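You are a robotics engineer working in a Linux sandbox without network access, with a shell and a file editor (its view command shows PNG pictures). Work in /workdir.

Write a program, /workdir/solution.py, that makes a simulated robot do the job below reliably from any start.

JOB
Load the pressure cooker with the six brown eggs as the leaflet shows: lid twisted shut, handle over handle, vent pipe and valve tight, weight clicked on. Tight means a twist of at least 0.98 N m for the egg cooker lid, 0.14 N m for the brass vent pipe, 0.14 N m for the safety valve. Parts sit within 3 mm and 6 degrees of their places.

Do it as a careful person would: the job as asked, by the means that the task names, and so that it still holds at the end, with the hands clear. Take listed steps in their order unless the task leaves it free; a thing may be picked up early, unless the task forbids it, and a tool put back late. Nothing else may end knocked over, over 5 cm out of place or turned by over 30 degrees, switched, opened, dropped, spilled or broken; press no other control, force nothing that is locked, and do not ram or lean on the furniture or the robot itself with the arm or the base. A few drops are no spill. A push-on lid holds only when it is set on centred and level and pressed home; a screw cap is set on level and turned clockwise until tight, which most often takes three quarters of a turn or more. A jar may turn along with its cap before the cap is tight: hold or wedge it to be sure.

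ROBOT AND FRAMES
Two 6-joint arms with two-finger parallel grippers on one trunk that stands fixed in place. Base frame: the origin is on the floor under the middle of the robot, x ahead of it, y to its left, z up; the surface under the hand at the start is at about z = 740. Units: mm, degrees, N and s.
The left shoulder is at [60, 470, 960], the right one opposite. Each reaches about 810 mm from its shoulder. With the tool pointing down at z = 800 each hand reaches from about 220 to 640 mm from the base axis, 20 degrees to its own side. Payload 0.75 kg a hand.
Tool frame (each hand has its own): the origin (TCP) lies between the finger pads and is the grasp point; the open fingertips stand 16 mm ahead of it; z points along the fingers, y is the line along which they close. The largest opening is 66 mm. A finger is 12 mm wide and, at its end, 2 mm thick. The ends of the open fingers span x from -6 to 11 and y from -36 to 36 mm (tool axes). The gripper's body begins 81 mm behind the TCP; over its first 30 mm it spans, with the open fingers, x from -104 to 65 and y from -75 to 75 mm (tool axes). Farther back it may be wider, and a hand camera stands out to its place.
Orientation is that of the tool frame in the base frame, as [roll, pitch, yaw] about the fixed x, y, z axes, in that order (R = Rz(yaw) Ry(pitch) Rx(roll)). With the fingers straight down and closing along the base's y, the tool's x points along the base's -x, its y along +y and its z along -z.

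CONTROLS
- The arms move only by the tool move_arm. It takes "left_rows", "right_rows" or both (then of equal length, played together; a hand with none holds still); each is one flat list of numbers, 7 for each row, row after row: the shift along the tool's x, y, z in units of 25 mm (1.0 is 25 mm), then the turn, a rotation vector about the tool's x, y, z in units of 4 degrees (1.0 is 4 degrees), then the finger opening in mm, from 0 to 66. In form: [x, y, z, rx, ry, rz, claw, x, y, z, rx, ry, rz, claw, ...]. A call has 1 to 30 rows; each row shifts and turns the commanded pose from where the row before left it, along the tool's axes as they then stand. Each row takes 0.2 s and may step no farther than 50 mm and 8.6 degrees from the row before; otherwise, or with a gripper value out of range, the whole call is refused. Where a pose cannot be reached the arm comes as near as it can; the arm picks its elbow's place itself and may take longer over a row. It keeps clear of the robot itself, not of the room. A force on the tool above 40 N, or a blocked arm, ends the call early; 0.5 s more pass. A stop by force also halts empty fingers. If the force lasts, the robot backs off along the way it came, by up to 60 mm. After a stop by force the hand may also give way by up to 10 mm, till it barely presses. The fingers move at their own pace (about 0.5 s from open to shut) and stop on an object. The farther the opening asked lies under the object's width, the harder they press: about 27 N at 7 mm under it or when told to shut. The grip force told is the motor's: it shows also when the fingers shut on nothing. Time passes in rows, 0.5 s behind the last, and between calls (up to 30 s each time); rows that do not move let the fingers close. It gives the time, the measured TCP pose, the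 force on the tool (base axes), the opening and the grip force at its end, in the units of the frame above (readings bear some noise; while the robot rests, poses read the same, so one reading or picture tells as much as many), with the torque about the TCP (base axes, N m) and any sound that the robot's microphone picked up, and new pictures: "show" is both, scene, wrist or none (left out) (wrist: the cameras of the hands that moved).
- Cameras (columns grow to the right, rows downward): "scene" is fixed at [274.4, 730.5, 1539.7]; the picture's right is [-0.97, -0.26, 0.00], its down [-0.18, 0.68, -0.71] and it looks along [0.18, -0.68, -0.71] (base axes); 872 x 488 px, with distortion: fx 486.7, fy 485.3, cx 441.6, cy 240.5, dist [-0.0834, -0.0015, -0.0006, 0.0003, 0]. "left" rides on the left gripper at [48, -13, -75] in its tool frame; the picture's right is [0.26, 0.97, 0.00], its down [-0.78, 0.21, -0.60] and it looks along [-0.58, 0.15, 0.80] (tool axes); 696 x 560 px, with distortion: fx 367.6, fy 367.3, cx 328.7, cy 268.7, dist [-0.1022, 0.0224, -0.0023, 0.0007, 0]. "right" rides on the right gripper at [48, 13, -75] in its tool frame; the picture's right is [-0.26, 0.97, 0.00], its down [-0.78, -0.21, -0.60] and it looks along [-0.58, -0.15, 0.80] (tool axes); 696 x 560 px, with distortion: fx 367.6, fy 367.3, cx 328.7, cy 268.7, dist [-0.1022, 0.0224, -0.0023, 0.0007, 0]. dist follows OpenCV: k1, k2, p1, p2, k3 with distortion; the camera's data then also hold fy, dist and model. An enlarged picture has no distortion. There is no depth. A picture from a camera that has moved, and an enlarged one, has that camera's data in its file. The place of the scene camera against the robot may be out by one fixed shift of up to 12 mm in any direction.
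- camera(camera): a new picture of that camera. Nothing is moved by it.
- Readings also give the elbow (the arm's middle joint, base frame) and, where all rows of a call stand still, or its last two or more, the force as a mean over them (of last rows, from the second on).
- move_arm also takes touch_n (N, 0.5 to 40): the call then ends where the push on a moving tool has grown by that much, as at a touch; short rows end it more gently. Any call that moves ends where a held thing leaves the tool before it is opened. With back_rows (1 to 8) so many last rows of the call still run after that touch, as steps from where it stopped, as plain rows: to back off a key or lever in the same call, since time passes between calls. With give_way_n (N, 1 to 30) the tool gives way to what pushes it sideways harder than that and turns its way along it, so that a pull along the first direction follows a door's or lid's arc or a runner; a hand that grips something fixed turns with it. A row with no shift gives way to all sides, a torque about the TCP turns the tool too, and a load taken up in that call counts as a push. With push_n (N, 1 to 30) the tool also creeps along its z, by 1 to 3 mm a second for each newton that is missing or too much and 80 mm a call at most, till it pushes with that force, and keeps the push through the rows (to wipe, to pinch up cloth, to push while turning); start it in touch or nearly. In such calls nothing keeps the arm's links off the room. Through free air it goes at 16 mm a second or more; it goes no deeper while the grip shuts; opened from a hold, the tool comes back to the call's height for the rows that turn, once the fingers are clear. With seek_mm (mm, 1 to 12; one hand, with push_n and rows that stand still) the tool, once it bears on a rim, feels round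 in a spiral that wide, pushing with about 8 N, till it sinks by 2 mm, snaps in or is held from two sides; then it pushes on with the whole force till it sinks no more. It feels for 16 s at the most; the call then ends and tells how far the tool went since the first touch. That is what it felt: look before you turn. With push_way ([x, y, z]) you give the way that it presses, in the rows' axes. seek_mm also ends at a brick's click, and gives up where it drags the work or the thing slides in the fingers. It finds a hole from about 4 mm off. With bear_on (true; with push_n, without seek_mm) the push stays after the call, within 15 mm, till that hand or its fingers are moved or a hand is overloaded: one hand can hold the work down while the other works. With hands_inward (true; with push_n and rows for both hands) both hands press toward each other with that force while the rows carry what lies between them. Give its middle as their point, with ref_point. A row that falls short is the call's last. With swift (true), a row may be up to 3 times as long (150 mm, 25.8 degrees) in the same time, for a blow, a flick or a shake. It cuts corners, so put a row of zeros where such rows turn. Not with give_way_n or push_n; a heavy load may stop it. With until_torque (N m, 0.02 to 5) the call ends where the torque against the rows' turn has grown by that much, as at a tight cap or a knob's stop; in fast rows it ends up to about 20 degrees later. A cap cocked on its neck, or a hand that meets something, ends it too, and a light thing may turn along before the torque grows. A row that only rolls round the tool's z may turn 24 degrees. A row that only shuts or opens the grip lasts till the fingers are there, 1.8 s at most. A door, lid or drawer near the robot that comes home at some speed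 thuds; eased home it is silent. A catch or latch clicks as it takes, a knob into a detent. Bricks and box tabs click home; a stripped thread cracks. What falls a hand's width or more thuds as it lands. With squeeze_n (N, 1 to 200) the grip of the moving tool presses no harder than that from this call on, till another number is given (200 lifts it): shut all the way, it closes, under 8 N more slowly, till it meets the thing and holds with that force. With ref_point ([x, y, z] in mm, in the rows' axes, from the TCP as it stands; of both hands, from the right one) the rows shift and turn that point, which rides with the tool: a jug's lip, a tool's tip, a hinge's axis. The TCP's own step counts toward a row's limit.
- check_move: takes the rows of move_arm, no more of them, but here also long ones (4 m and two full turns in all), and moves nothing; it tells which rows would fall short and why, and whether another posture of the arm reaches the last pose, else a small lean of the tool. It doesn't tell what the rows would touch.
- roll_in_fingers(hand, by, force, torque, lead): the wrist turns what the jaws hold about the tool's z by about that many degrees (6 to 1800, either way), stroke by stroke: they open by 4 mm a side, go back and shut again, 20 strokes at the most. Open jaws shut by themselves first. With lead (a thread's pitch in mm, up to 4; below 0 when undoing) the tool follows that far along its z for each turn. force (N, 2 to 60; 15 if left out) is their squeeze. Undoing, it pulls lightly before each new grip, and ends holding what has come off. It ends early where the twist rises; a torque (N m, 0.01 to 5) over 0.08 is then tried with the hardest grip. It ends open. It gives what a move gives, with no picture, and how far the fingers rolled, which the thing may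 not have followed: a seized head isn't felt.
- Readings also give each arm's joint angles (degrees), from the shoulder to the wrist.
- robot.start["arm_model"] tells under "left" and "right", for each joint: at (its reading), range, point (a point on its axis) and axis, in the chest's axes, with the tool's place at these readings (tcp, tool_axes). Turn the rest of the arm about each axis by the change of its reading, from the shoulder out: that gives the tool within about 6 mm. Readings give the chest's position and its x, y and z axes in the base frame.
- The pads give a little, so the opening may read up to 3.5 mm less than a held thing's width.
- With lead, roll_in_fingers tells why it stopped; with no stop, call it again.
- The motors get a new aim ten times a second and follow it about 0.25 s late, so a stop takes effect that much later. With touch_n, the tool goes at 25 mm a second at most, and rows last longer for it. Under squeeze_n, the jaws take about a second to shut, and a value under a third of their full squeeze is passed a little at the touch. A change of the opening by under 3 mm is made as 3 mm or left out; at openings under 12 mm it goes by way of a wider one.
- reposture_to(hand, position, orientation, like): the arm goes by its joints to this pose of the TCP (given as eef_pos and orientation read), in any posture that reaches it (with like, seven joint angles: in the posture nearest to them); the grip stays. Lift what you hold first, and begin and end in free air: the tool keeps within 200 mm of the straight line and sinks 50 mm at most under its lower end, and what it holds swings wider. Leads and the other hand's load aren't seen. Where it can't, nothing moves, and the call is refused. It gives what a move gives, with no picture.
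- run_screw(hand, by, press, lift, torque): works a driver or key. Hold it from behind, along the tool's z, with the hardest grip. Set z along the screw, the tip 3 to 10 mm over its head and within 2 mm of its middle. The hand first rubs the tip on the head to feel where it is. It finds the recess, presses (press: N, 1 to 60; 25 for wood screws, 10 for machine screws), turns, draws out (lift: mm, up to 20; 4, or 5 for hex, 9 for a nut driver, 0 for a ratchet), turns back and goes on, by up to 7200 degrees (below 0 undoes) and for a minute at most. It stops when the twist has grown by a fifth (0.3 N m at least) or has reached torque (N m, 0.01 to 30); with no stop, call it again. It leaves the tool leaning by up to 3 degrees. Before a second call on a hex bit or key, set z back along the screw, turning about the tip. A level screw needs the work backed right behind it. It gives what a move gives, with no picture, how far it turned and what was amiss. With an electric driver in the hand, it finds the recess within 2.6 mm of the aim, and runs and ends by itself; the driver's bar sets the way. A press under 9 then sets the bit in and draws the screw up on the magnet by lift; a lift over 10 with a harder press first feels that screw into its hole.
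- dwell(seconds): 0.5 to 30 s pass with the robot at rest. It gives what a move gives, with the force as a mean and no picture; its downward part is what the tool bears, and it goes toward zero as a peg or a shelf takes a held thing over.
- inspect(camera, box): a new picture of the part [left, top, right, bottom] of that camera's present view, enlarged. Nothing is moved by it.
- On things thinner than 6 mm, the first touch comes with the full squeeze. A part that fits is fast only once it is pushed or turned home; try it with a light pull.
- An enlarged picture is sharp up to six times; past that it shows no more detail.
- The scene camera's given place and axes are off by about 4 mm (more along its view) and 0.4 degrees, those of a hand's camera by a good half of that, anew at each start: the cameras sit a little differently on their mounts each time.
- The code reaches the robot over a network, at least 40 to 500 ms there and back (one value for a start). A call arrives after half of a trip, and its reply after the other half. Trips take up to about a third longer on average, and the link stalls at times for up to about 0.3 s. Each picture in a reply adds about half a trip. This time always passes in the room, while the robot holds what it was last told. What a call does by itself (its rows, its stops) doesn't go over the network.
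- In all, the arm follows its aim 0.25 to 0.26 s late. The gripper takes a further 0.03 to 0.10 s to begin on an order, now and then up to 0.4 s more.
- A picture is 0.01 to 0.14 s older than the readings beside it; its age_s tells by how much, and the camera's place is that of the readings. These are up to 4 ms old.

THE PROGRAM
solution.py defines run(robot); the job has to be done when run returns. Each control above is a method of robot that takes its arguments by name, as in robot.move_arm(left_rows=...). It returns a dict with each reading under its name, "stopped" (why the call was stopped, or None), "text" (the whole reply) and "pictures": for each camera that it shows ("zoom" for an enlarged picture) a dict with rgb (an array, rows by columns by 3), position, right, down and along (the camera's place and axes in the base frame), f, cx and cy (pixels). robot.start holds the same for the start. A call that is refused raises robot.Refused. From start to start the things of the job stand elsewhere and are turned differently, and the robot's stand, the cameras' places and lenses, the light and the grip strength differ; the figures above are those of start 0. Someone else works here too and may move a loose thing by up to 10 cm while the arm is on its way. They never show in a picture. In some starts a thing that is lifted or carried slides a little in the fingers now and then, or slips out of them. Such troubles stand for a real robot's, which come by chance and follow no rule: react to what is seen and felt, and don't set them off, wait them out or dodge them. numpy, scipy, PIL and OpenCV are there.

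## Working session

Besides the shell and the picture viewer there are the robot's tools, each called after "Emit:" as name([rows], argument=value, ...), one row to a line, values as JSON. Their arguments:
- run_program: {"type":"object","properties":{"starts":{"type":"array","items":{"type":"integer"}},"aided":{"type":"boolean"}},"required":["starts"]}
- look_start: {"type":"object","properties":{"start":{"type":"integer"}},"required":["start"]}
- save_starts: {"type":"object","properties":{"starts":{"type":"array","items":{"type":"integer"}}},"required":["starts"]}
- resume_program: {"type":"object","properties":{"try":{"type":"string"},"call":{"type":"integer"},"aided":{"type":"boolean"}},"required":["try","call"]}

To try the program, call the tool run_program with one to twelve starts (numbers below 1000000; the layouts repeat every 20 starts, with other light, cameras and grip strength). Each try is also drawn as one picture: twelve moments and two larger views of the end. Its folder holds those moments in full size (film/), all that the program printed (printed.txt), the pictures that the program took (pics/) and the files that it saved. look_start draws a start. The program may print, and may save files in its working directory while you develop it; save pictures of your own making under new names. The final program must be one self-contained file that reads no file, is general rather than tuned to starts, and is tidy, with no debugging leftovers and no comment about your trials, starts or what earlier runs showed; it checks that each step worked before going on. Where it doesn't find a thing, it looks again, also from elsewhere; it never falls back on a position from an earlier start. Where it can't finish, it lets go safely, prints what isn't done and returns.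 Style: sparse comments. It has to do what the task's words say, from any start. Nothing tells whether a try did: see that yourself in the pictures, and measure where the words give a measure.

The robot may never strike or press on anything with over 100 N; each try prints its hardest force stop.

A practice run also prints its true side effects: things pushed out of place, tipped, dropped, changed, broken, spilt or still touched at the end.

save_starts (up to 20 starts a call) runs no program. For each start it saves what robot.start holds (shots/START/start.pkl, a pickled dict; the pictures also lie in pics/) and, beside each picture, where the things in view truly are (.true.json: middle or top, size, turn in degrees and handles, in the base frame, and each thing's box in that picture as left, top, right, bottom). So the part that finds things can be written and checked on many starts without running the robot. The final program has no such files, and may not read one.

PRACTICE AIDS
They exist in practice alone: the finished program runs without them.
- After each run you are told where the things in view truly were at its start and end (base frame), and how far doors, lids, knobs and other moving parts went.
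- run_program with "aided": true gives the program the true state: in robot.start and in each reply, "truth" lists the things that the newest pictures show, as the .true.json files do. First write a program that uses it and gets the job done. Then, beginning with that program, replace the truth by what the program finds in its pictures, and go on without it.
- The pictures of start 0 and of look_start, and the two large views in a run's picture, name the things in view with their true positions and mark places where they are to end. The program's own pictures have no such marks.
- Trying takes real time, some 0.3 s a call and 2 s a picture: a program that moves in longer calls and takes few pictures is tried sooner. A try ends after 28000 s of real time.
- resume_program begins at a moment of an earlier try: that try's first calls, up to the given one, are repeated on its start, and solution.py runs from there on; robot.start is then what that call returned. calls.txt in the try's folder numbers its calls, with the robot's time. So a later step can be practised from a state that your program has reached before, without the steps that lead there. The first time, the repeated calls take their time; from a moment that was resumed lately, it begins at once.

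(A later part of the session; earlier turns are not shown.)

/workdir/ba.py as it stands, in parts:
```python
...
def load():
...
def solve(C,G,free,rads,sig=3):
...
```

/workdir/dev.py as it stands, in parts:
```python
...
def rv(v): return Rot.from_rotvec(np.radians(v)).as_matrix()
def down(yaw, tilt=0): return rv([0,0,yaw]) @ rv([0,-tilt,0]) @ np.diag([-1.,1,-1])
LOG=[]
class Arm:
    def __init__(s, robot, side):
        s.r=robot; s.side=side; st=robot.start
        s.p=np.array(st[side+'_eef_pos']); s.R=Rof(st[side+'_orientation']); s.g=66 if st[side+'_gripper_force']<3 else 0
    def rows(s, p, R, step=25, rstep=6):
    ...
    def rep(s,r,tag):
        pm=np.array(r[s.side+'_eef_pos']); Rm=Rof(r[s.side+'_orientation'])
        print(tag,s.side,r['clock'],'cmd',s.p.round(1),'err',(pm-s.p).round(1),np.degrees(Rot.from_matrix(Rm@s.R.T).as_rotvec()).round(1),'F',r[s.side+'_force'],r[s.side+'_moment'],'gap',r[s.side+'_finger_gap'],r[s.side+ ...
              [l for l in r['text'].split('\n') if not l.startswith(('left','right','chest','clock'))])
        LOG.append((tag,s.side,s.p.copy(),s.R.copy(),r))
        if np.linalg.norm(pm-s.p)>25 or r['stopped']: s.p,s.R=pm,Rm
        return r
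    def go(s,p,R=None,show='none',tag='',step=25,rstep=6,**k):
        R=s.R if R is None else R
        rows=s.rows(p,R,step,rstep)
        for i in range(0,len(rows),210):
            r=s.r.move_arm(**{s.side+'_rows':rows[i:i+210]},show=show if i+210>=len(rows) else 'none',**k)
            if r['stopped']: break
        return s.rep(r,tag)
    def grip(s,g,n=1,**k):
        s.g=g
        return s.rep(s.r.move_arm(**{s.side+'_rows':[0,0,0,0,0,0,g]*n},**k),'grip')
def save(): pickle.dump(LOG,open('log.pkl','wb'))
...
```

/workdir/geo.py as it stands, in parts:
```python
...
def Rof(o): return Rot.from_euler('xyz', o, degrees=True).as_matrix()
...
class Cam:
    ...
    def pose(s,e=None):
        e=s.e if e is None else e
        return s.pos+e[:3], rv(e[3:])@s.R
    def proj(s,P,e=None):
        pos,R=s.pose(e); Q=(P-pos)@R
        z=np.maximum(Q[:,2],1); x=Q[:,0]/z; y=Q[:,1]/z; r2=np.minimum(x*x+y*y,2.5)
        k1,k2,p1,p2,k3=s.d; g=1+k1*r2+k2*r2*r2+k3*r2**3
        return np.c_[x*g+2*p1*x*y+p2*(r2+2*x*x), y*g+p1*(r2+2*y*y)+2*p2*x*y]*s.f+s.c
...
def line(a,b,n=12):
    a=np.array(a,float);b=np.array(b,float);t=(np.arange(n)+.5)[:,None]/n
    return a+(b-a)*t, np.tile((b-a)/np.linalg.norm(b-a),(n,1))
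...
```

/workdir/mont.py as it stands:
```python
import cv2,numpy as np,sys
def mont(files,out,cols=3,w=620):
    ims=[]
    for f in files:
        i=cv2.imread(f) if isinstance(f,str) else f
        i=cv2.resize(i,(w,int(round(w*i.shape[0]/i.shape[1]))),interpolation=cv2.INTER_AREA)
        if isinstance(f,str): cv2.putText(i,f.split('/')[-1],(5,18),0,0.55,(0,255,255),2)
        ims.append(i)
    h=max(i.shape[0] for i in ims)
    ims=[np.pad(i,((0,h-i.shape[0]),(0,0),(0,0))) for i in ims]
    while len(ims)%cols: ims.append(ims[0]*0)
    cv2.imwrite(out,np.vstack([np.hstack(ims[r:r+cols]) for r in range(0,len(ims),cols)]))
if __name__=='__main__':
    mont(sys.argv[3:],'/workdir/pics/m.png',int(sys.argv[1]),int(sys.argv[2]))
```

```bash
cd /workdir
cat >> dev.py <<'EOF'
IX=[0,1,3,4,5,6]
class Kin:
    def __init__(s,st,side):
        m=st['arm_model'][side]; c=np.array(st['chest position'])
        s.at=np.array(m['at'])[IX]; s.pt=np.array(m['point'])[IX]+c; s.ax=np.array(m['axis'])[IX]; s.tcp=m['tcp']+c; s.R=np.array(m['tool_axes']).T
    def fk(s,q):
        R=np.eye(3); t=np.zeros(3); A=[];P=[]
        for j in range(6):
            A.append(R@s.ax[j]); P.append(R@s.pt[j]+t); Rj=rv(s.ax[j]*(q[j]-s.at[j])); t=t+R@(s.pt[j]-Rj@s.pt[j]); R=R@Rj
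        p=R@s.tcp+t; A=np.array(A)
        return p,R@s.R,np.vstack([np.radians(np.cross(A,p-np.array(P))).T,A.T])
    def ik(s,p,R,q):
        q=np.array(q,float)
        for i in range(60):
            p1,R1,J=s.fk(q); e=np.r_[p-p1,np.degrees(Rot.from_matrix(R@R1.T).as_rotvec())]
            if np.abs(e).max()<.02: return q
            d=np.linalg.solve(J.T@J+1e-3*np.eye(6),J.T@e); q+=d*min(1,15/np.abs(d).max())
OFF0={'right':[-0.35,0.39,-0.6,0.35,1.09,-1.79],'left':[-1.26,-1.17,0.34,4.28,-0.22,-0.49]}
class TArm(Arm):
    def __init__(s,robot,side):
        Arm.__init__(s,robot,side); s.k=Kin(pickle.load(open('/workdir/shots/0/start.pkl','rb')),side); s.off=np.array(OFF0[side]); s.q=np.array(robot.start[side+'_joint angles'])[IX]
    def rep(s,r,tag):
        Arm.rep(s,r,tag); s.q=np.array(r[s.side+'_joint angles'])[IX]; s.tp,s.tR,_=s.k.fk(s.q+s.off)
        print('      true',s.tp.round(1),s.tR[:,2].round(3),'q',s.q,[l for l in r['text'].split('\n') if 'reach' in l or 'sound' in l or 'heard' in l]); return r
    def to(s,p,R,**k):
        q=s.k.ik(np.array(p,float),R,s.q+s.off); p,R,_=s.k.fk(q-s.off); return s.go(p,R,**k)
    def fine(s,p,R,n=3,**k):
        r=s.to(p,R,**k)
        for i in range(n):
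            if np.abs(s.tp-p).max()<1: break
            r=s.go(s.p+(p-s.tp),**k)
        return r
EOF
cat > solution.py <<'EOF'
import sys; sys.path.insert(0,'/workdir')
from dev import *
def run(robot):
    L=TArm(robot,'left'); R=TArm(robot,'right')
    L.to([330,330,950],down(0))
    c=np.array([545,-20,0.]); u=np.array([np.cos(np.radians(220)),np.sin(np.radians(220)),0])
    g=c+u*135
    R.to(g+[0,0,920],down(40))
    R.fine(g+[0,0,830],down(40),show='none')
    R.grip(0,2,show='both')
    p=R.p.copy()
    for i in range(1,7): R.go(p+u*10*i,tag='drag',show='both' if i in(3,6) else 'none')
    for i in range(1,4): R.go(R.p+[0,-10,0],tag='side',show='both' if i==3 else 'none')
    R.grip(66,2); R.go(R.p+[0,0,90],show='both')
    print([t for t in LOG[-1][4]['truth'] if 'pot' in t['name']])
    save()
EOF
```

```text
(no output)
```

Emit:
run_program(starts=[0], aided=true)

```text
start 0: the program ran to its end; ended at 23 s after 18 calls; force stops 0; side effects: none; picture: runs/007_start0/film.png
truly, at the start (base frame, mm): egg rack middle [570.0, -275.0, 797.0], turned -90.0 degrees; brown egg middle [433.0, -270.0, 785.0], turned -90.0 degrees; brown egg middle [433.0, -335.0, 785.0], turned -90.0 degrees; brown egg middle [433.0, -400.0, 785.0], turned -90.0 degrees; brown egg middle [371.0, -270.0, 785.0], turned -90.0 degrees; brown egg middle [371.0, -335.0, 785.0], turned -90.0 degrees; brown egg middle [371.0, -400.0, 785.0], turned -90.0 degrees; egg cooker lid middle [502.0, 237.0, 779.0], turned -55.0 degrees; brass vent pipe middle [380.0, 370.0, 777.0], turned -90.0 degrees; safety valve middle [380.0, 305.0, 768.0], turned -90.0 degrees; whistle weight middle [380.0, 240.0, 770.0], turned -90.0 degrees; egg cooker pot middle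 [508.0, -51.0, 802.0], turned -50.0 degrees; cooker parts board middle [500.0, -20.0, 754.0], turned -90.0 degrees
truly, at the end (base frame, mm): egg rack middle [570.0, -275.0, 797.0], turned -90.0 degrees; brown egg middle [433.0, -270.0, 785.0], turned -90.0 degrees; brown egg middle [433.0, -335.0, 785.0], turned -90.0 degrees; brown egg middle [433.0, -400.0, 785.0], turned -90.0 degrees; brown egg middle [371.0, -270.0, 785.0], turned -90.0 degrees; brown egg middle [371.0, -335.0, 785.0], turned -90.0 degrees; brown egg middle [371.0, -400.0, 785.0], turned -90.0 degrees; egg cooker lid middle [502.0, 237.0, 779.0], turned -55.0 degrees; brass vent pipe middle [380.0, 370.0, 777.0], turned -90.0 degrees; safety valve middle [380.0, 305.0, 768.0], turned -90.0 degrees; whistle weight middle [380.0, 240.0, 770.0], turned -90.0 degrees; egg cooker pot middle [458.0, -108.0, 802.0], turned -48.0 degrees; cooker parts board middle [500.0, -20.0, 754.0], turned -90.0 degrees
 -0.1 66.3  5.1] []
drag right 13.3 cmd [ 426.3 -117.   834.2] err [ 3.7  1.5 -3. ] [0.  0.2 0. ] F [10.8, 9.3, -0.3] [-0.15, 0.17, 0.03] gap 29.6 27.2 None []
      true [ 430.6 -118.   830.5] [-0.003  0.003 -1.   ] q [43.8 39.3 75.  -0.1 64.9  5.1] []
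drag right 14.2 cmd [ 418.7 -123.4  834.2] err [ 3.6  0.3 -3. ] [0.  0.2 0.1] F [9.7, 8.4, 0.5] [-0.15, 0.14, 0.09] gap 29.6 27.0 None []
      true [ 422.8 -125.3  830.2] [-0.004  0.001 -1.   ] q [43.8 37.4 78.6 -0.1 63.3  5.1] []
drag right 15.2 cmd [ 411.  -129.8  834.2] err [ 3.6 -0.4 -3.1] [-0.   0.3  0.1] F [9.2, 9.0, -0.6] [-0.16, 0.19, 0.08] gap 29.6 27.0 None []
      true [ 415.2 -133.   830.2] [-0.004 -0.001 -1.   ] q [43.8 35.5 82.1 -0.2 61.8  5.1] []
drag right 16.2 cmd [ 403.3 -136.3  834.2] err [ 4.2  0.1 -3. ] [0.  0.2 0.1] F [9.9, 8.5, 0.3] [-0.15, 0.19, 0.1] gap 29.6 27.1 None []
      true [ 408.2 -138.4  830.8] [-0.002  0.001 -1.   ] q [43.9 33.8 85.1 -0.2 60.3  5.2] []
drag right 17.0 cmd [ 395.7 -142.7  834.2] err [ 4.9 -0.  -2.9] [0.  0.2 0.1] F [8.8, 8.3, -0.7] [-0.25, 0.1, 0.12] gap 29.6 27.3 None []
      true [ 400.9 -144.3  830.5] [-0.003  0.    -1.   ] q [44.  32.3 87.9 -0.2 59.1  5.2] []
side right 18.1 cmd [ 395.7 -152.7  834.2] err [-0.1  4.4 -2.8] [0.  0.2 0.7] F [7.4, 9.8, -0.3] [-0.23, 0.01, 0.05] gap 29.6 27.2 None []
      true [ 396.4 -150.8  830.7] [-0.003  0.    -1.   ] q [43.8 31.  90.2 -0.2 58.1  4.5] []
side right 18.9 cmd [ 395.7 -162.7  834.2] err [-2.4  7.1 -3. ] [-0.   0.4  1.2] F [6.3, 8.7, 0.1] [0.01, -0.12, 0.15] gap 30.0 27.3 None []
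      true [ 393.5 -157.2  830.7] [-0.006  0.001 -1.   ] q [43.4 30.  92.   0.  57.4  3.4] []
side right 19.8 cmd [ 395.7 -172.7  834.2] err [-4.3  7.8 -3.3] [0.  0.5 1.4] F [6.0, 8.9, -0.1] [-0.12, 0.19, 0.19] gap 30.0 26.9 None []
      true [ 392.2 -166.5  830.6] [-0.009  0.001 -1.   ] q [42.6 28.9 94.   0.1 56.6  2.4] []
grip right 21.2 cmd [ 395.7 -172.7  834.2] err [ 0.6  1.  -3.7] [-0.3  0.4  0.3] F [6.3, 5.6, -1.9] [0.05, 0.01, 0.07] gap 65.7 0.0 None []
      true [ 396.5 -173.3  830.1] [-0.007 -0.003 -1.   ] q [41.7 28.8 94.3 -0.2 56.5  2.7] []
 right 22.6 cmd [ 395.7 -172.7  924.2] err [-1.6 -1.2 -8.5] [-0.8  1.1  0.1] F [0.2, 0.0, -4.2] [0.05, -0.03, 0.05] gap 65.7 0.1 None []
      true [ 394.1 -175.4  915.4] [-0.019 -0.013 -1.   ] q [41.7 21.6 88.2 -0.2 70.7  2.8] []
[{'name': 'egg cooker pot', 'centre': [458.0, -108.0, 802.0], 'size': [204.0, 353.0, 100.0], 'yaw': -48.0, 'tilt': 0, 'foot_top_z': [752.0, 852.0]}]
```

```bash
cd /workdir
cat > solution.py <<'EOF'
import sys; sys.path.insert(0,'/workdir')
from dev import *
def run(robot):
    L=TArm(robot,'left'); R=TArm(robot,'right')
    L.to([430,260,930],down(-90,30))
    R.to([430,-170,960],down(90,30))
    for g in (66,45,25,10,0):
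        L.grip(g,3,show='none'); R.grip(g,3,show='none')
        for s in ('left','right'):
            r=robot.camera(camera=s); LOG.append((f'gap{g}',s,None,None,r)); print(r.keys())
    L.grip(66,3); R.grip(66,3)
    L.to([430,130,900],down(-90,30))
    R.to([430,-60,960],down(0,0))
    r=robot.camera(camera='left'); LOG.append(('side','left',None,None,r))
    R.to([430,-60,960],down(90,0))
    r=robot.camera(camera='left'); LOG.append(('side','left',None,None,r))
    save()
EOF
```

```text
(no output)
```

Emit:
run_program(starts=[0], aided=true)

```text
start 0: the program ran to its end; ended at 38 s after 29 calls; force stops 0; side effects: none; picture: runs/008_start0/film.png
truly, at the start (base frame, mm): egg rack middle [570.0, -275.0, 797.0], turned -90.0 degrees; brown egg middle [433.0, -270.0, 785.0], turned -90.0 degrees; brown egg middle [433.0, -335.0, 785.0], turned -90.0 degrees; brown egg middle [433.0, -400.0, 785.0], turned -90.0 degrees; brown egg middle [371.0, -270.0, 785.0], turned -90.0 degrees; brown egg middle [371.0, -335.0, 785.0], turned -90.0 degrees; brown egg middle [371.0, -400.0, 785.0], turned -90.0 degrees; egg cooker lid middle [502.0, 237.0, 779.0], turned -55.0 degrees; brass vent pipe middle [380.0, 370.0, 777.0], turned -90.0 degrees; safety valve middle [380.0, 305.0, 768.0], turned -90.0 degrees; whistle weight middle [380.0, 240.0, 770.0], turned -90.0 degrees; egg cooker pot middle [508.0, -51.0, 802.0], turned -50.0 degrees; cooker parts board middle [500.0, -20.0, 754.0], turned -90.0 degrees
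truly, at the end (base frame, mm): egg rack middle [570.0, -275.0, 797.0], turned -90.0 degrees; brown egg middle [433.0, -270.0, 785.0], turned -90.0 degrees; brown egg middle [433.0, -335.0, 785.0], turned -90.0 degrees; brown egg middle [433.0, -400.0, 785.0], turned -90.0 degrees; brown egg middle [371.0, -270.0, 785.0], turned -90.0 degrees; brown egg middle [371.0, -335.0, 785.0], turned -90.0 degrees; brown egg middle [371.0, -400.0, 785.0], turned -90.0 degrees; egg cooker lid middle [502.0, 237.0, 779.0], turned -55.0 degrees; brass vent pipe middle [380.0, 370.0, 777.0], turned -90.0 degrees; safety valve middle [380.0, 305.0, 768.0], turned -90.0 degrees; whistle weight middle [380.0, 240.0, 770.0], turned -90.0 degrees; egg cooker pot middle [508.0, -51.0, 802.0], turned -50.0 degrees; cooker parts board middle [500.0, -20.0, 754.0], turned -90.0 degrees
94.9  30.7  57.9 -73.2] []
dict_keys(['stopped', 'text', 'taken', 'truth', 'pictures'])
dict_keys(['stopped', 'text', 'taken', 'truth', 'pictures'])
grip left 18.9 cmd [425.9 262.8 917.3] err [-0.6 -4.  -0.5] [-0.7  0.4 -0.3] F [-1.4, -0.6, -0.3] [0.09, 0.0, 0.06] gap 9.9 0.1 None []
      true [429.8 256.5 929.3] [-0.006 -0.511 -0.859] q [ 18.   13.4 105.1  30.9  58.6 -90.8] []
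grip right 20.3 cmd [ 429.6 -169.1  959.7] err [-3.2  1.  -0.3] [0.1 0.4 0.2] F [-5.8, -2.1, -1.1] [0.03, -0.09, -0.06] gap 9.9 0.0 None []
      true [ 426.5 -168.9  959.3] [-0.008  0.501 -0.865] q [ 29.   15.   94.9  30.7  58.2 -73.2] []
dict_keys(['stopped', 'text', 'taken', 'truth', 'pictures'])
dict_keys(['stopped', 'text', 'taken', 'truth', 'pictures'])
grip left 22.2 cmd [425.9 262.8 917.3] err [-0.3 -3.2 -0.7] [-0.5  0.4 -0.1] F [-1.3, 0.5, 0.3] [-0.05, 0.08, -0.1] gap 0.0 21.2 None []
      true [429.7 257.2 928.8] [-0.006 -0.507 -0.862] q [ 18.   13.4 105.1  30.6  58.6 -90.5] []
grip right 23.5 cmd [ 429.6 -169.1  959.7] err [-2.4  1.2 -0. ] [0.2 0.2 0.3] F [-1.3, 0.4, 1.0] [-0.05, 0.13, -0.02] gap 0.0 21.5 None []
      true [ 427.8 -169.2  959.9] [-0.004  0.503 -0.865] q [ 28.9  15.   94.8  30.7  58.1 -73.4] []
dict_keys(['stopped', 'text', 'taken', 'truth', 'pictures'])
dict_keys(['stopped', 'text', 'taken', 'truth', 'pictures'])
grip left 25.6 cmd [425.9 262.8 917.3] err [-1.2 -3.7 -0.4] [-0.6  0.6 -0.3] F [-1.5, 0.1, 1.0] [0.06, 0.04, -0.03] gap 65.7 0.1 None []
      true [429.6 256.6 929.6] [-0.008 -0.51  -0.86 ] q [ 18.   13.4 105.   30.8  58.8 -90.7] []
grip right 27.7 cmd [ 429.6 -169.1  959.7] err [-1.5  1.3 -0.1] [0.2 0.1 0.1] F [-0.8, -0.7, 0.7] [-0.02, 0.08, 0.06] gap 66.1 0.0 None []
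      true [ 428.4 -169.1  960. ] [-0.001  0.503 -0.864] q [ 28.9  15.   94.8  30.7  57.9 -73.4] []
 left 29.5 cmd [425.4 131.6 886.5] err [-3.9  0.1 -1.2] [-0.4  0.5 -0.3] F [-6.5, 4.6, -0.7] [0.0, 0.06, -0.08] gap 65.7 0.0 None []
      true [426.3 129.9 899. ] [-0.007 -0.506 -0.862] q [ 34.3  24.5  94.2  29.6  50.3 -76.1] []
 right 33.6 cmd [429.7 -57.1 960.6] err [ 0.1 -3.  -0.3] [-0.   0.1 -0.1] F [-9.7, -11.3, -3.2] [0.09, -0.05, 0.11] gap 66.1 0.0 None []
      true [430.1 -62.4 959.9] [-0.001 -0.    -1.   ] q [48.1 43.8 41.4 -0.3 94.  49.5] []
 right 37.5 cmd [429.7 -57.1 960.7] err [ 2.  -0.2 -0.4] [-0.   0.  -0.7] F [5.1, 5.1, 2.8] [-0.1, -0.03, -0.1] gap 66.1 0.1 None []
      true [432.2 -60.1 959.7] [-0.     0.002 -1.   ] q [ 48.1  44.9  39.4  -0.3  94.8 -39.7] []
```

```bash
cd /workdir/runs/008_start0/pics; ls *.png | tr '\n' ' '; python3 - <<'EOF'
import sys; sys.path.insert(0,'/workdir')
from mont import *
import glob
f=sorted(glob.glob('0[0-9][0-9]_*t.png'))[2:]
print(f)
g=lambda n:(255*(cv2.imread(n)/255.)**.55).astype(np.uint8)
mont([g(f[i]) for i in (0,1,5,9,10,11)],'/workdir/pics/m.png',3,696)
EOF
```

```text
000_left.png 000_right.png 000_scene.png 006_left.png 007_right.png 011_left.png 012_right.png 015_left.png 016_right.png 020_left.png 021_right.png 024_left.png 025_right.png 032_left.png 035_left.png ['006_left.png', '007_right.png', '011_left.png', '012_right.png', '015_left.png', '016_right.png', '020_left.png', '021_right.png', '024_left.png', '025_right.png', '032_left.png', '035_left.png']
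```

View /workdir/pics/m.png

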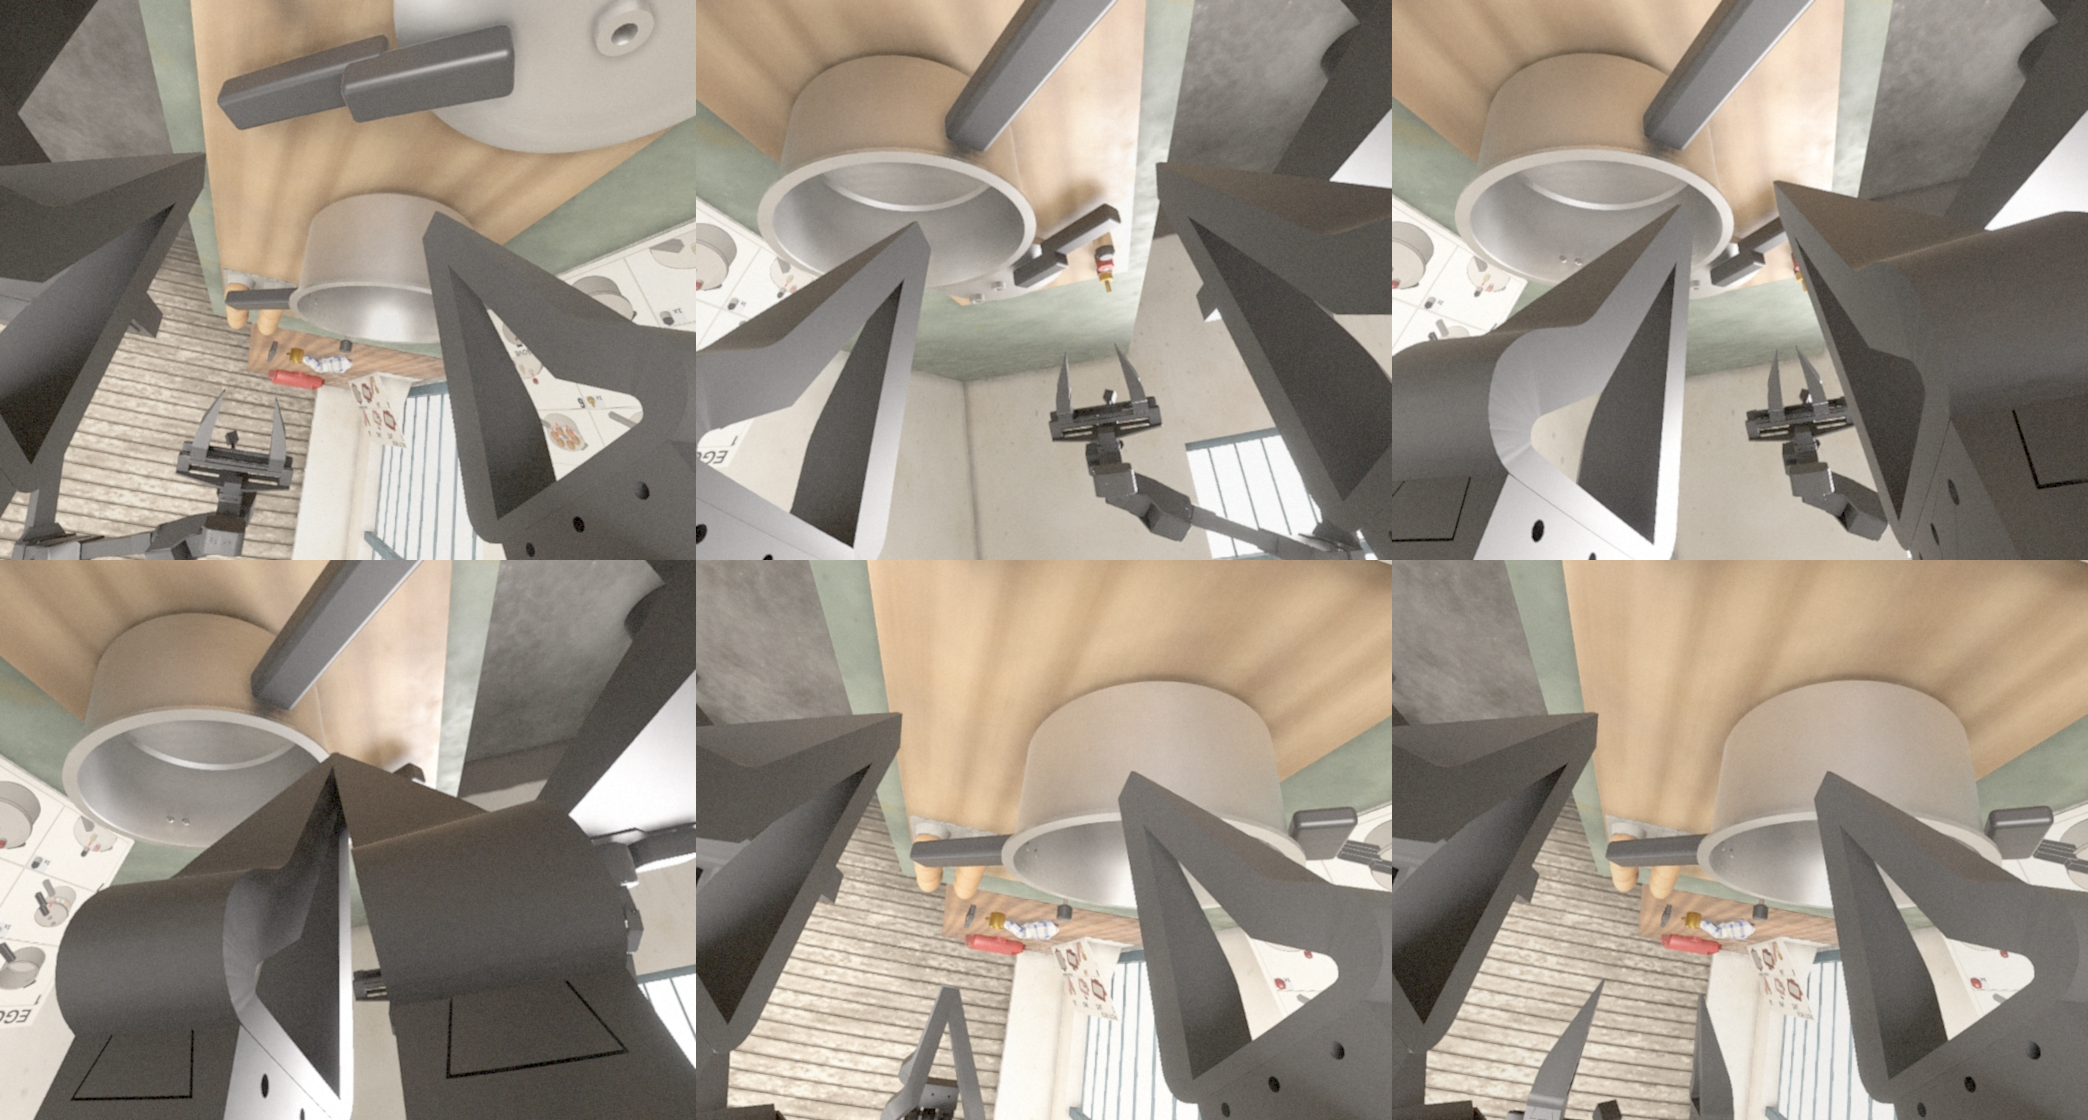

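```bash
cd /workdir; cat > t3.py <<'EOF'
from geo import *
L=pickle.load(open('runs/008_start0/log.pkl','rb'))
last={}
out=[]
for tag,side,_,_,r in L:
    if 'left_eef_pos' in r: last=r
    if tag=='gap66':
        c=Cam(r['pictures'][side]); p=np.array(last[side+'_eef_pos']); R=Rof(last[side+'_orientation'])
        c.pos=(c.pos-p)@R+({'right':[.44,-2.13,.39],'left':[.37,3,.6]}[side]); c.R=R.T@c.R
        y=-33 if side=='right' else 33
        X,Z=np.meshgrid(np.arange(-60,60,.2),np.arange(-95,25,.2))
        u=c.proj(np.c_[X.ravel(),np.full(X.size,y),Z.ravel()]).reshape(*X.shape,2).astype(np.float32)
        im=cv2.remap((255*(c.p['rgb'][:,:,::-1]/255.)**.55).astype(np.uint8),u[...,0],u[...,1],cv2.INTER_LINEAR)
        for x in range(-60,60,10): cv2.line(im,((x+60)*5,0),((x+60)*5,600),(0,255,0),1); cv2.putText(im,str(x),((x+60)*5,12),0,.4,(0,255,255))
        for z in range(-90,25,10): cv2.line(im,(0,(z+95)*5),(600,(z+95)*5),(0,255,0),1); cv2.putText(im,str(z),(0,(z+95)*5),0,.4,(0,255,255))
        out.append(im)
    if tag=='gap66' and side=='left':
        pass
# right hand seen from the left camera
for tag,side,_,_,r in L:
    if 'left_eef_pos' in r: last=r
    if tag=='gap66' and side=='left':
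        c=Cam(r['pictures'][side]); c.e=np.array([-1,5,10,-4.3,1.2,1.]); p=np.array(last['right_eef_pos'])+[0,0,0]; R=Rof(last['right_orientation'])
        im=r['pictures'][side]['rgb'][380:530,160:310,::-1]; out.append(cv2.resize((255*(im/255.)**.55).astype(np.uint8),(600,600),interpolation=cv2.INTER_CUBIC))
cv2.imwrite('pics/m.png',np.hstack(out))
EOF
python3 t3.py
```

```text
(no output)
```

View /workdir/pics/m.png

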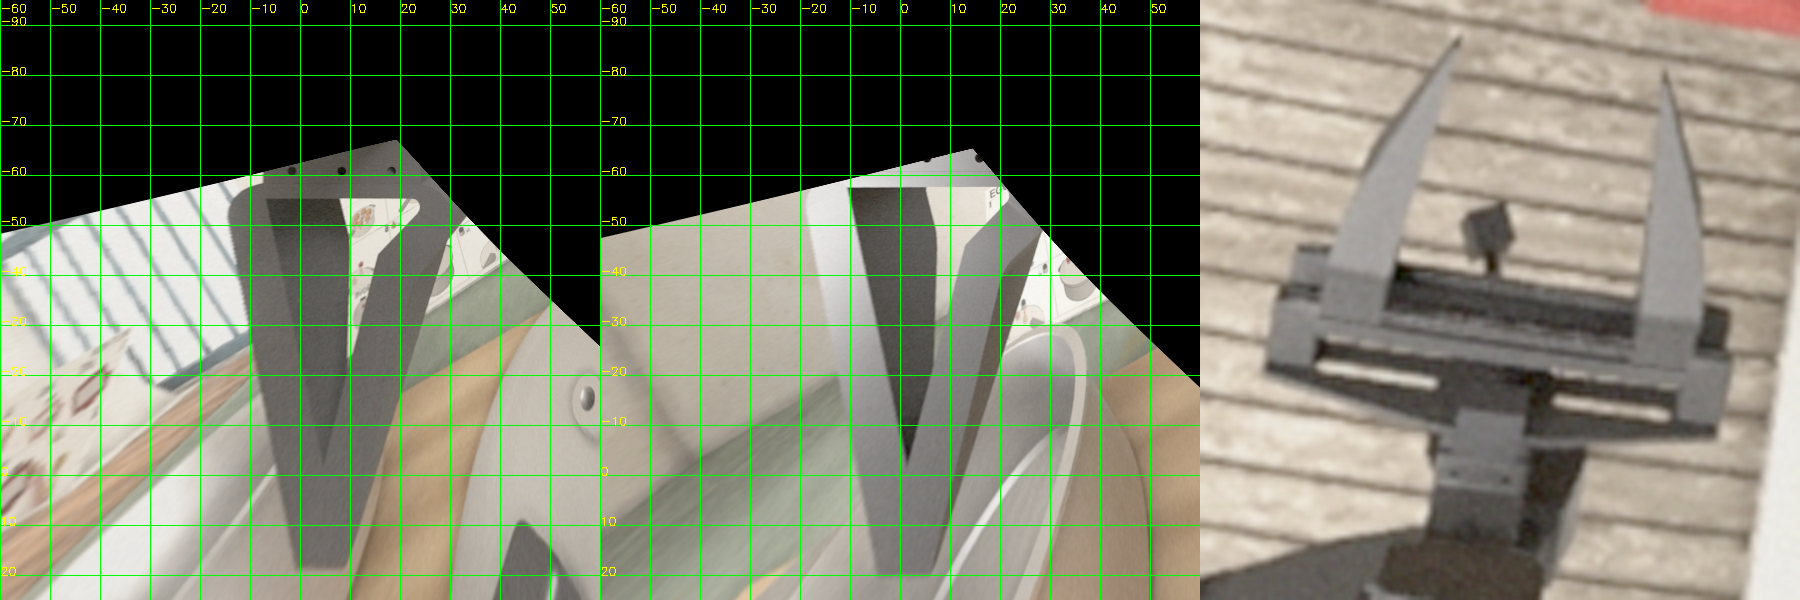

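```bash
cd /workdir; cat > t3.py <<'EOF'
from geo import *
from mont import mont
L=pickle.load(open('runs/008_start0/log.pkl','rb'))
last={}; C={}
for tag,side,_,_,r in L:
    if 'left_eef_pos' in r: last=r
    if tag.startswith('gap'):
        c=Cam(r['pictures'][side]); p=np.array(last[side+'_eef_pos']); R=Rof(last[side+'_orientation'])
        c.pos=(c.pos-p)@R; c.R=R.T@c.R; c.gap=last[side+'_finger_gap']; C[side,int(tag[3:])]=c
        if __name__=='__main__': print(side,c.gap,c.pos.round(1))
if __name__=='__main__':
    ims=[]
    for k in (('right',66),('right',45),('right',25),('right',10),('left',66),('left',45),('left',25),('left',10)):
        im=(255*(C[k].p['rgb'][:,:,::-1]/255.)**.5).astype(np.uint8)
        im=cv2.resize(im[140:320,170:490],None,fx=3,fy=3,interpolation=cv2.INTER_CUBIC)
        for x in range(180,490,20): cv2.line(im,((x-170)*3+1,0),((x-170)*3+1,8),(0,0,255),1); cv2.putText(im,str(x),((x-170)*3-10,20),0,.4,(0,0,255))
        for y in range(160,320,20): cv2.line(im,(0,(y-140)*3+1),(8,(y-140)*3+1),(0,0,255),1); cv2.putText(im,str(y),(10,(y-140)*3+5),0,.4,(0,0,255))
        ims.append(im)
    mont([ims[0],ims[2],ims[4],ims[6]],'pics/m.png',2,960)
EOF
python3 t3.py
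```

```text
left 66.1 [ 47.8 -11.9 -75.5]
right 66.1 [ 48.   13.2 -74.6]
left 44.8 [ 48.1 -12.1 -75.6]
right 44.8 [ 48.1  13.4 -74.4]
left 25.1 [ 48.1 -12.1 -75.5]
right 25.1 [ 48.   13.5 -74.8]
left 9.9 [ 48.1 -12.  -75.6]
right 9.9 [ 48.3  13.4 -74.7]
left 0.0 [ 48.5 -12.2 -75.3]
right 0.0 [ 48.1  13.5 -74.5]
```

View /workdir/pics/m.png

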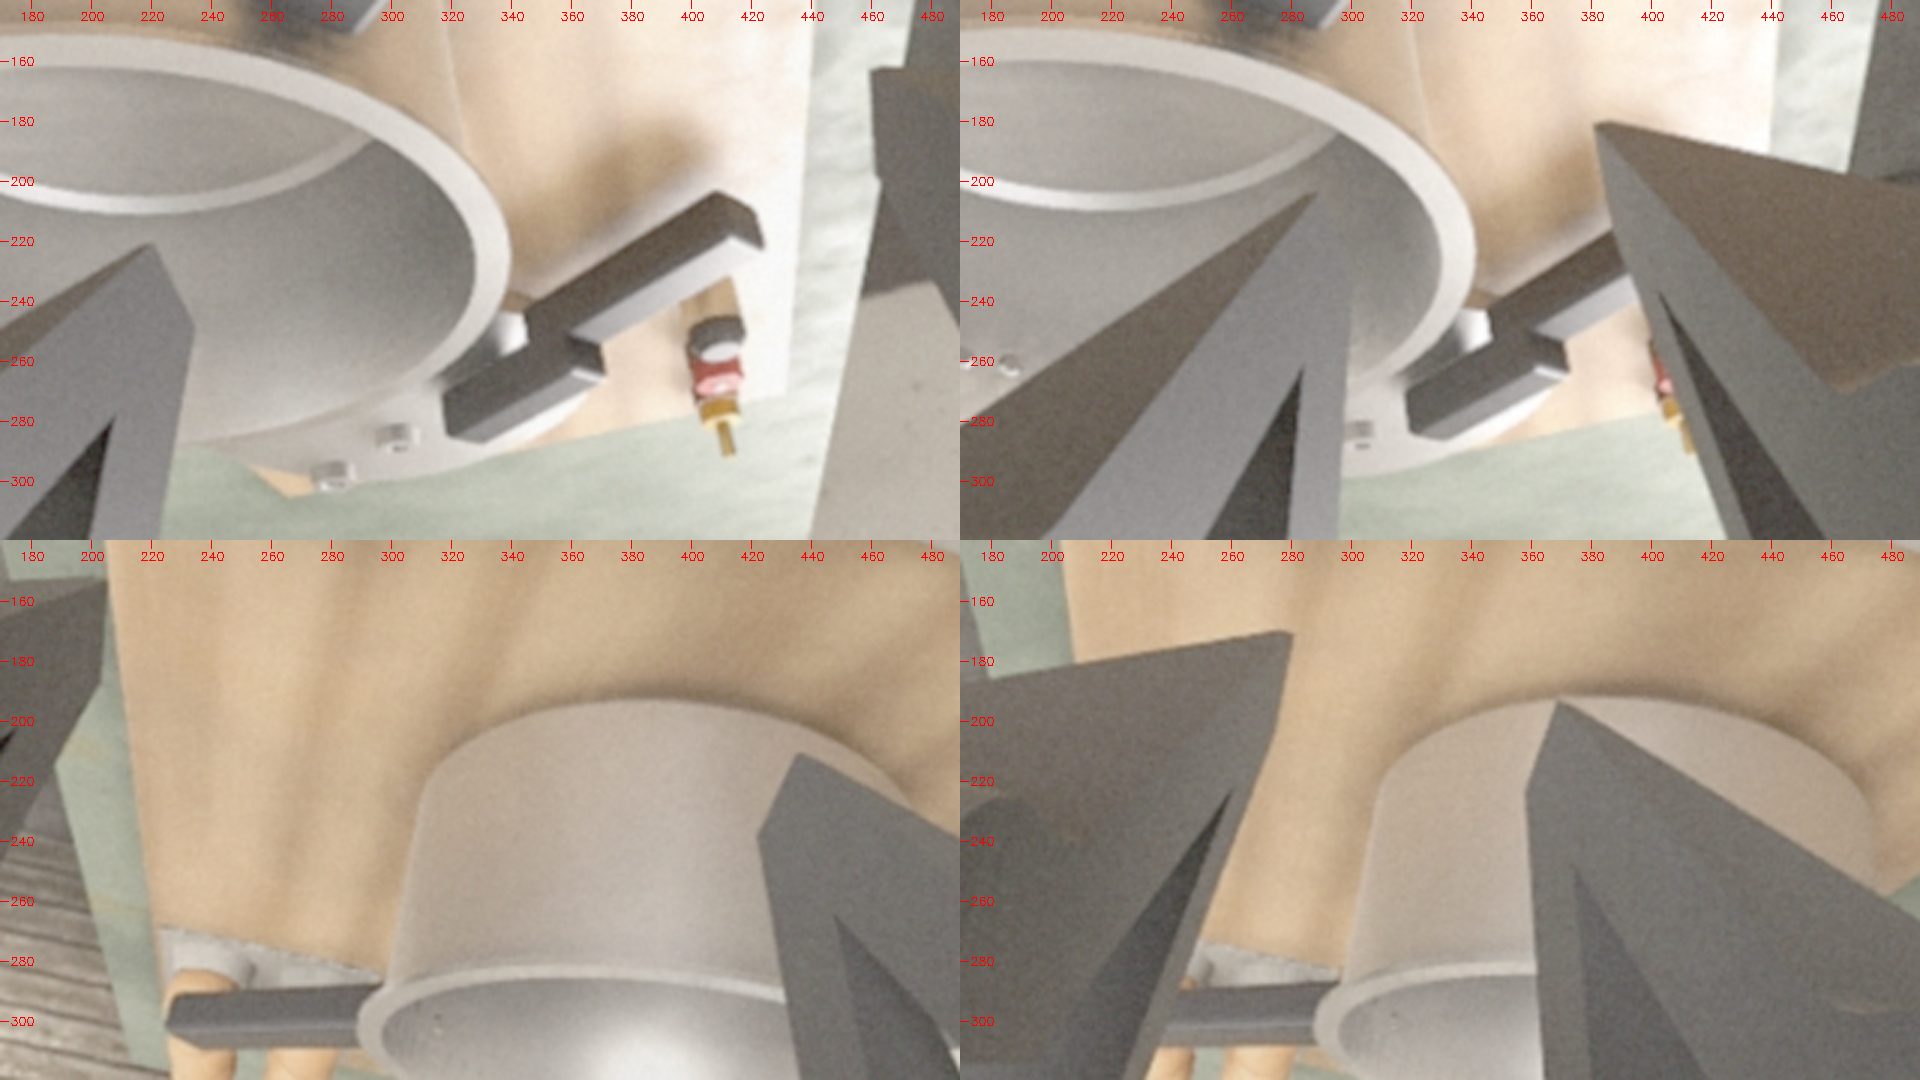

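```bash
cd /workdir; cat > t4.py <<'EOF'
from t3 import *
obs=[('right',66,-1,dict(A=(221,221.5),B=(234.5,248),C=(208.5,277),D=(157,548))),('right',66,1,dict(A=(460,162.5),B=(463,200),C=(494,218),D=(649,497))),
('right',25,-1,dict(A=(289.5,203),C=(284.5,261),D=(260,541))),('right',25,1,dict(A=(381.5,181),C=(402.5,236),D=(512,520))),
('left',66,1,dict(A=(435.5,211),B=(422,238.5),C=(447,263),D=(497,521))),('left',66,-1,dict(A=(205,153),B=(203,187),C=(176,201),D=(32,463))),
('left',25,1,dict(A=(369,193),B=(358,223),C=(374,247))),('left',25,-1,dict(A=(280.5,171),B=(275,204),C=(260,221)))]
N='ABCD'
pr={'right':np.array([.44,-2.13,.39,.22,.02,-.03]),'left':np.array([.37,4.55,.6,.24,.38,-.07])}
def f(x):
    e={'right':x[12:18],'left':x[18:24]}; r=[]
    for s,g,sg,o in obs:
        c=C[s,g]
        for k,u in o.items():
            p=x[3*N.index(k):][:3]; r+=list(c.proj(np.array([[p[0],sg*(c.gap/2+p[1]),p[2]]]),e[s])[0]-u)
    for s in e: r+=list((e[s]-pr[s])/[1.5,1.5,1.5,.15,.15,.15])
    return r
x=least_squares(f,np.r_[6,0,16,-6,0,16,0,0,-5,-10,5,-55,np.zeros(12)],loss='soft_l1').x
print(x[:12].reshape(4,3).round(1),x[12:].reshape(2,6).round(2),np.round(f(x),1))
# edge refinement with more lines
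V=dict(A=x[0:3],B=x[3:6],C=x[6:9],D=x[9:12])
def online(cam,u,sg,a,b,c):
    n=np.cross(b-a,c-a); F=lambda p:np.array([p[0],sg*(cam.gap/2+p[1]),p[2]]); a,b,c=F(a),F(b),F(c); n=np.cross(b-a,c-a)
    d=cam.ray([u])[0]; o=cam.pose()[0]; p=o+d*((a-o)@n)/(d@n); return np.array([p[0],sg*p[1]-cam.gap/2,p[2]]).round(1)
c=C['right',66]; c.e=x[12:18]
for u in ((188,530),(90,300),(90,410),(0,447),(0,370),(0,385)): print(u,online(c,u,-1,V['A'],V['B'],V['D']))
c=C['right',25]; c.e=x[12:18]
for u in ((285,520),(190,322),(150,330),(100,400),(140,430),(190,400)): print(u,online(c,u,-1,V['A'],V['B'],V['D']))
# outer edge of the near face: assume plane through A, along inner near edge, parallel to y
Ein=online(c,(190,322),-1,V['A'],V['B'],V['D'])
for u in ((110,336),(200,265)): print('near face',u,online(c,u,-1,V['A'],Ein,Ein+[0,10,0]))
EOF
python3 t4.py
```

```text
[[  8.1   0.2  18.8]
 [ -1.5  -0.1  17.8]
 [  1.6   2.    1.1]
 [-19.2   8.3 -52.8]] [[ 1.07 -4.1   2.62  0.17  0.05 -0.16]
 [-0.26  2.51 -1.62  0.12  0.35  0.02]] [ 0.5 -1.5  0.6  1.1  0.6  0.1  1.2 -0.6  0.7  0.8 -0.6 -1.7 -1.7 -1.6
  0.6  3.  -0.3  0.4 -0.6 -0.2 -0.1  2.3 -0.2  0.4 -0.1 -0.7 -1.  -0.7
  0.1 -1.3  0.3 -0.2  0.4  0.5 -0.6 -1.8  0.2 -0.2 -0.1 -0.  -0.8  0.9
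 -4.7 -0.5  0.5  0.3  0.4  0.6  0.4  0.4  0.2  0.3  0.2  0.   0.5  0.5
  0.4 -1.3  1.5 -0.3  0.2 -0.9 -0.4 -1.4 -1.5 -0.8 -0.2  0.6]
(188, 530) [-25.9   7.3 -47.8]
(90, 300) [ 20.9   6.9 -27.8]
(90, 410) [  9.    8.1 -41.1]
(0, 447) [ 17.2   9.9 -51.7]
(0, 370) [ 24.    9.3 -44.6]
(0, 385) [ 22.6   9.4 -46. ]
(285, 520) [-27.3   7.1 -46.5]
(190, 322) [ 17.5   7.6 -34.2]
(150, 330) [ 22.5   8.7 -40.4]
(100, 400) [ 23.1  10.1 -50.9]
(140, 430) [ 16.2   9.7 -50.6]
(190, 400) [ 10.7   8.4 -42.9]
near face (110, 336) [ 17.4  22.2 -33.9]
near face (200, 265) [ 13.6  14.7 -12.2]
```

```bash
cd /workdir
cat >> dev.py <<'EOF'
def U(a): return np.array([np.cos(np.radians(a)),np.sin(np.radians(a)),0])
def truth(robot,r=None,names=('pot','lid'),cam='scene'):
    r=r or robot.camera(camera=cam); out={}
    for t in r['truth']:
        n=t['name'].split()[-1]
        if n in names:
            c=np.array(t['centre']); a=t['yaw']+270
            if n=='pot': c=c-48.5*U(a)
            if n=='lid': c=c-58.5*U(a)
            out[n]=(c,a); print('   TRUTH',n,c.round(1),a,'tilt',t['tilt'],t['foot_top_z'],{k:v for k,v in t.items() if k not in('name','centre','size','yaw','tilt','foot_top_z','box')})
    return out
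EOF
cat > solution.py <<'EOF'
import sys; sys.path.insert(0,'/workdir')
from dev import *
Z=np.array([0,0,1.])
def run(robot):
    L=TArm(robot,'left'); R=TArm(robot,'right')
    L.to([400,300,930],down(35))
    c=np.array([545,-20,0.]); g=c+U(220)*135
    R.to(g+920*Z,down(40)); R.fine(g+832*Z,down(40)); R.grip(0,2)
    R.to(np.array([450,10,832])+U(225)*135,down(45),step=8)
    c=np.array([550.6,270,0]); g=c+U(215)*65
    L.to(g+860*Z,down(35)); L.fine(g+802*Z,down(35)); L.grip(0,3,show='wrist')
    L.go(L.p+20*Z,step=5,tag='lift'); truth(robot)
    L.go(L.p+120*Z,step=10,show='wrist',tag='lift'); truth(robot)
    R.to(np.array([455,125,832])+U(235)*135,down(55,0),step=8)
    R.grip(66,2); R.go(R.p+80*Z+U(235)*60)
    t=truth(robot); c,a=t['pot']; c[2]=0
    g=c+U(a)*216
    R.to(g+U(a)*40+870*Z,down(a-180,45)); R.fine(g+830*Z,down(a-180,45)); R.grip(0,2,show='wrist')
    t=truth(robot); c,a=t['pot']; c[2]=0
    L.fine(c+U(a+45)*65+935*Z,down(a+45-180),show='both'); truth(robot)
    save()
EOF
```

```text
(no output)
```

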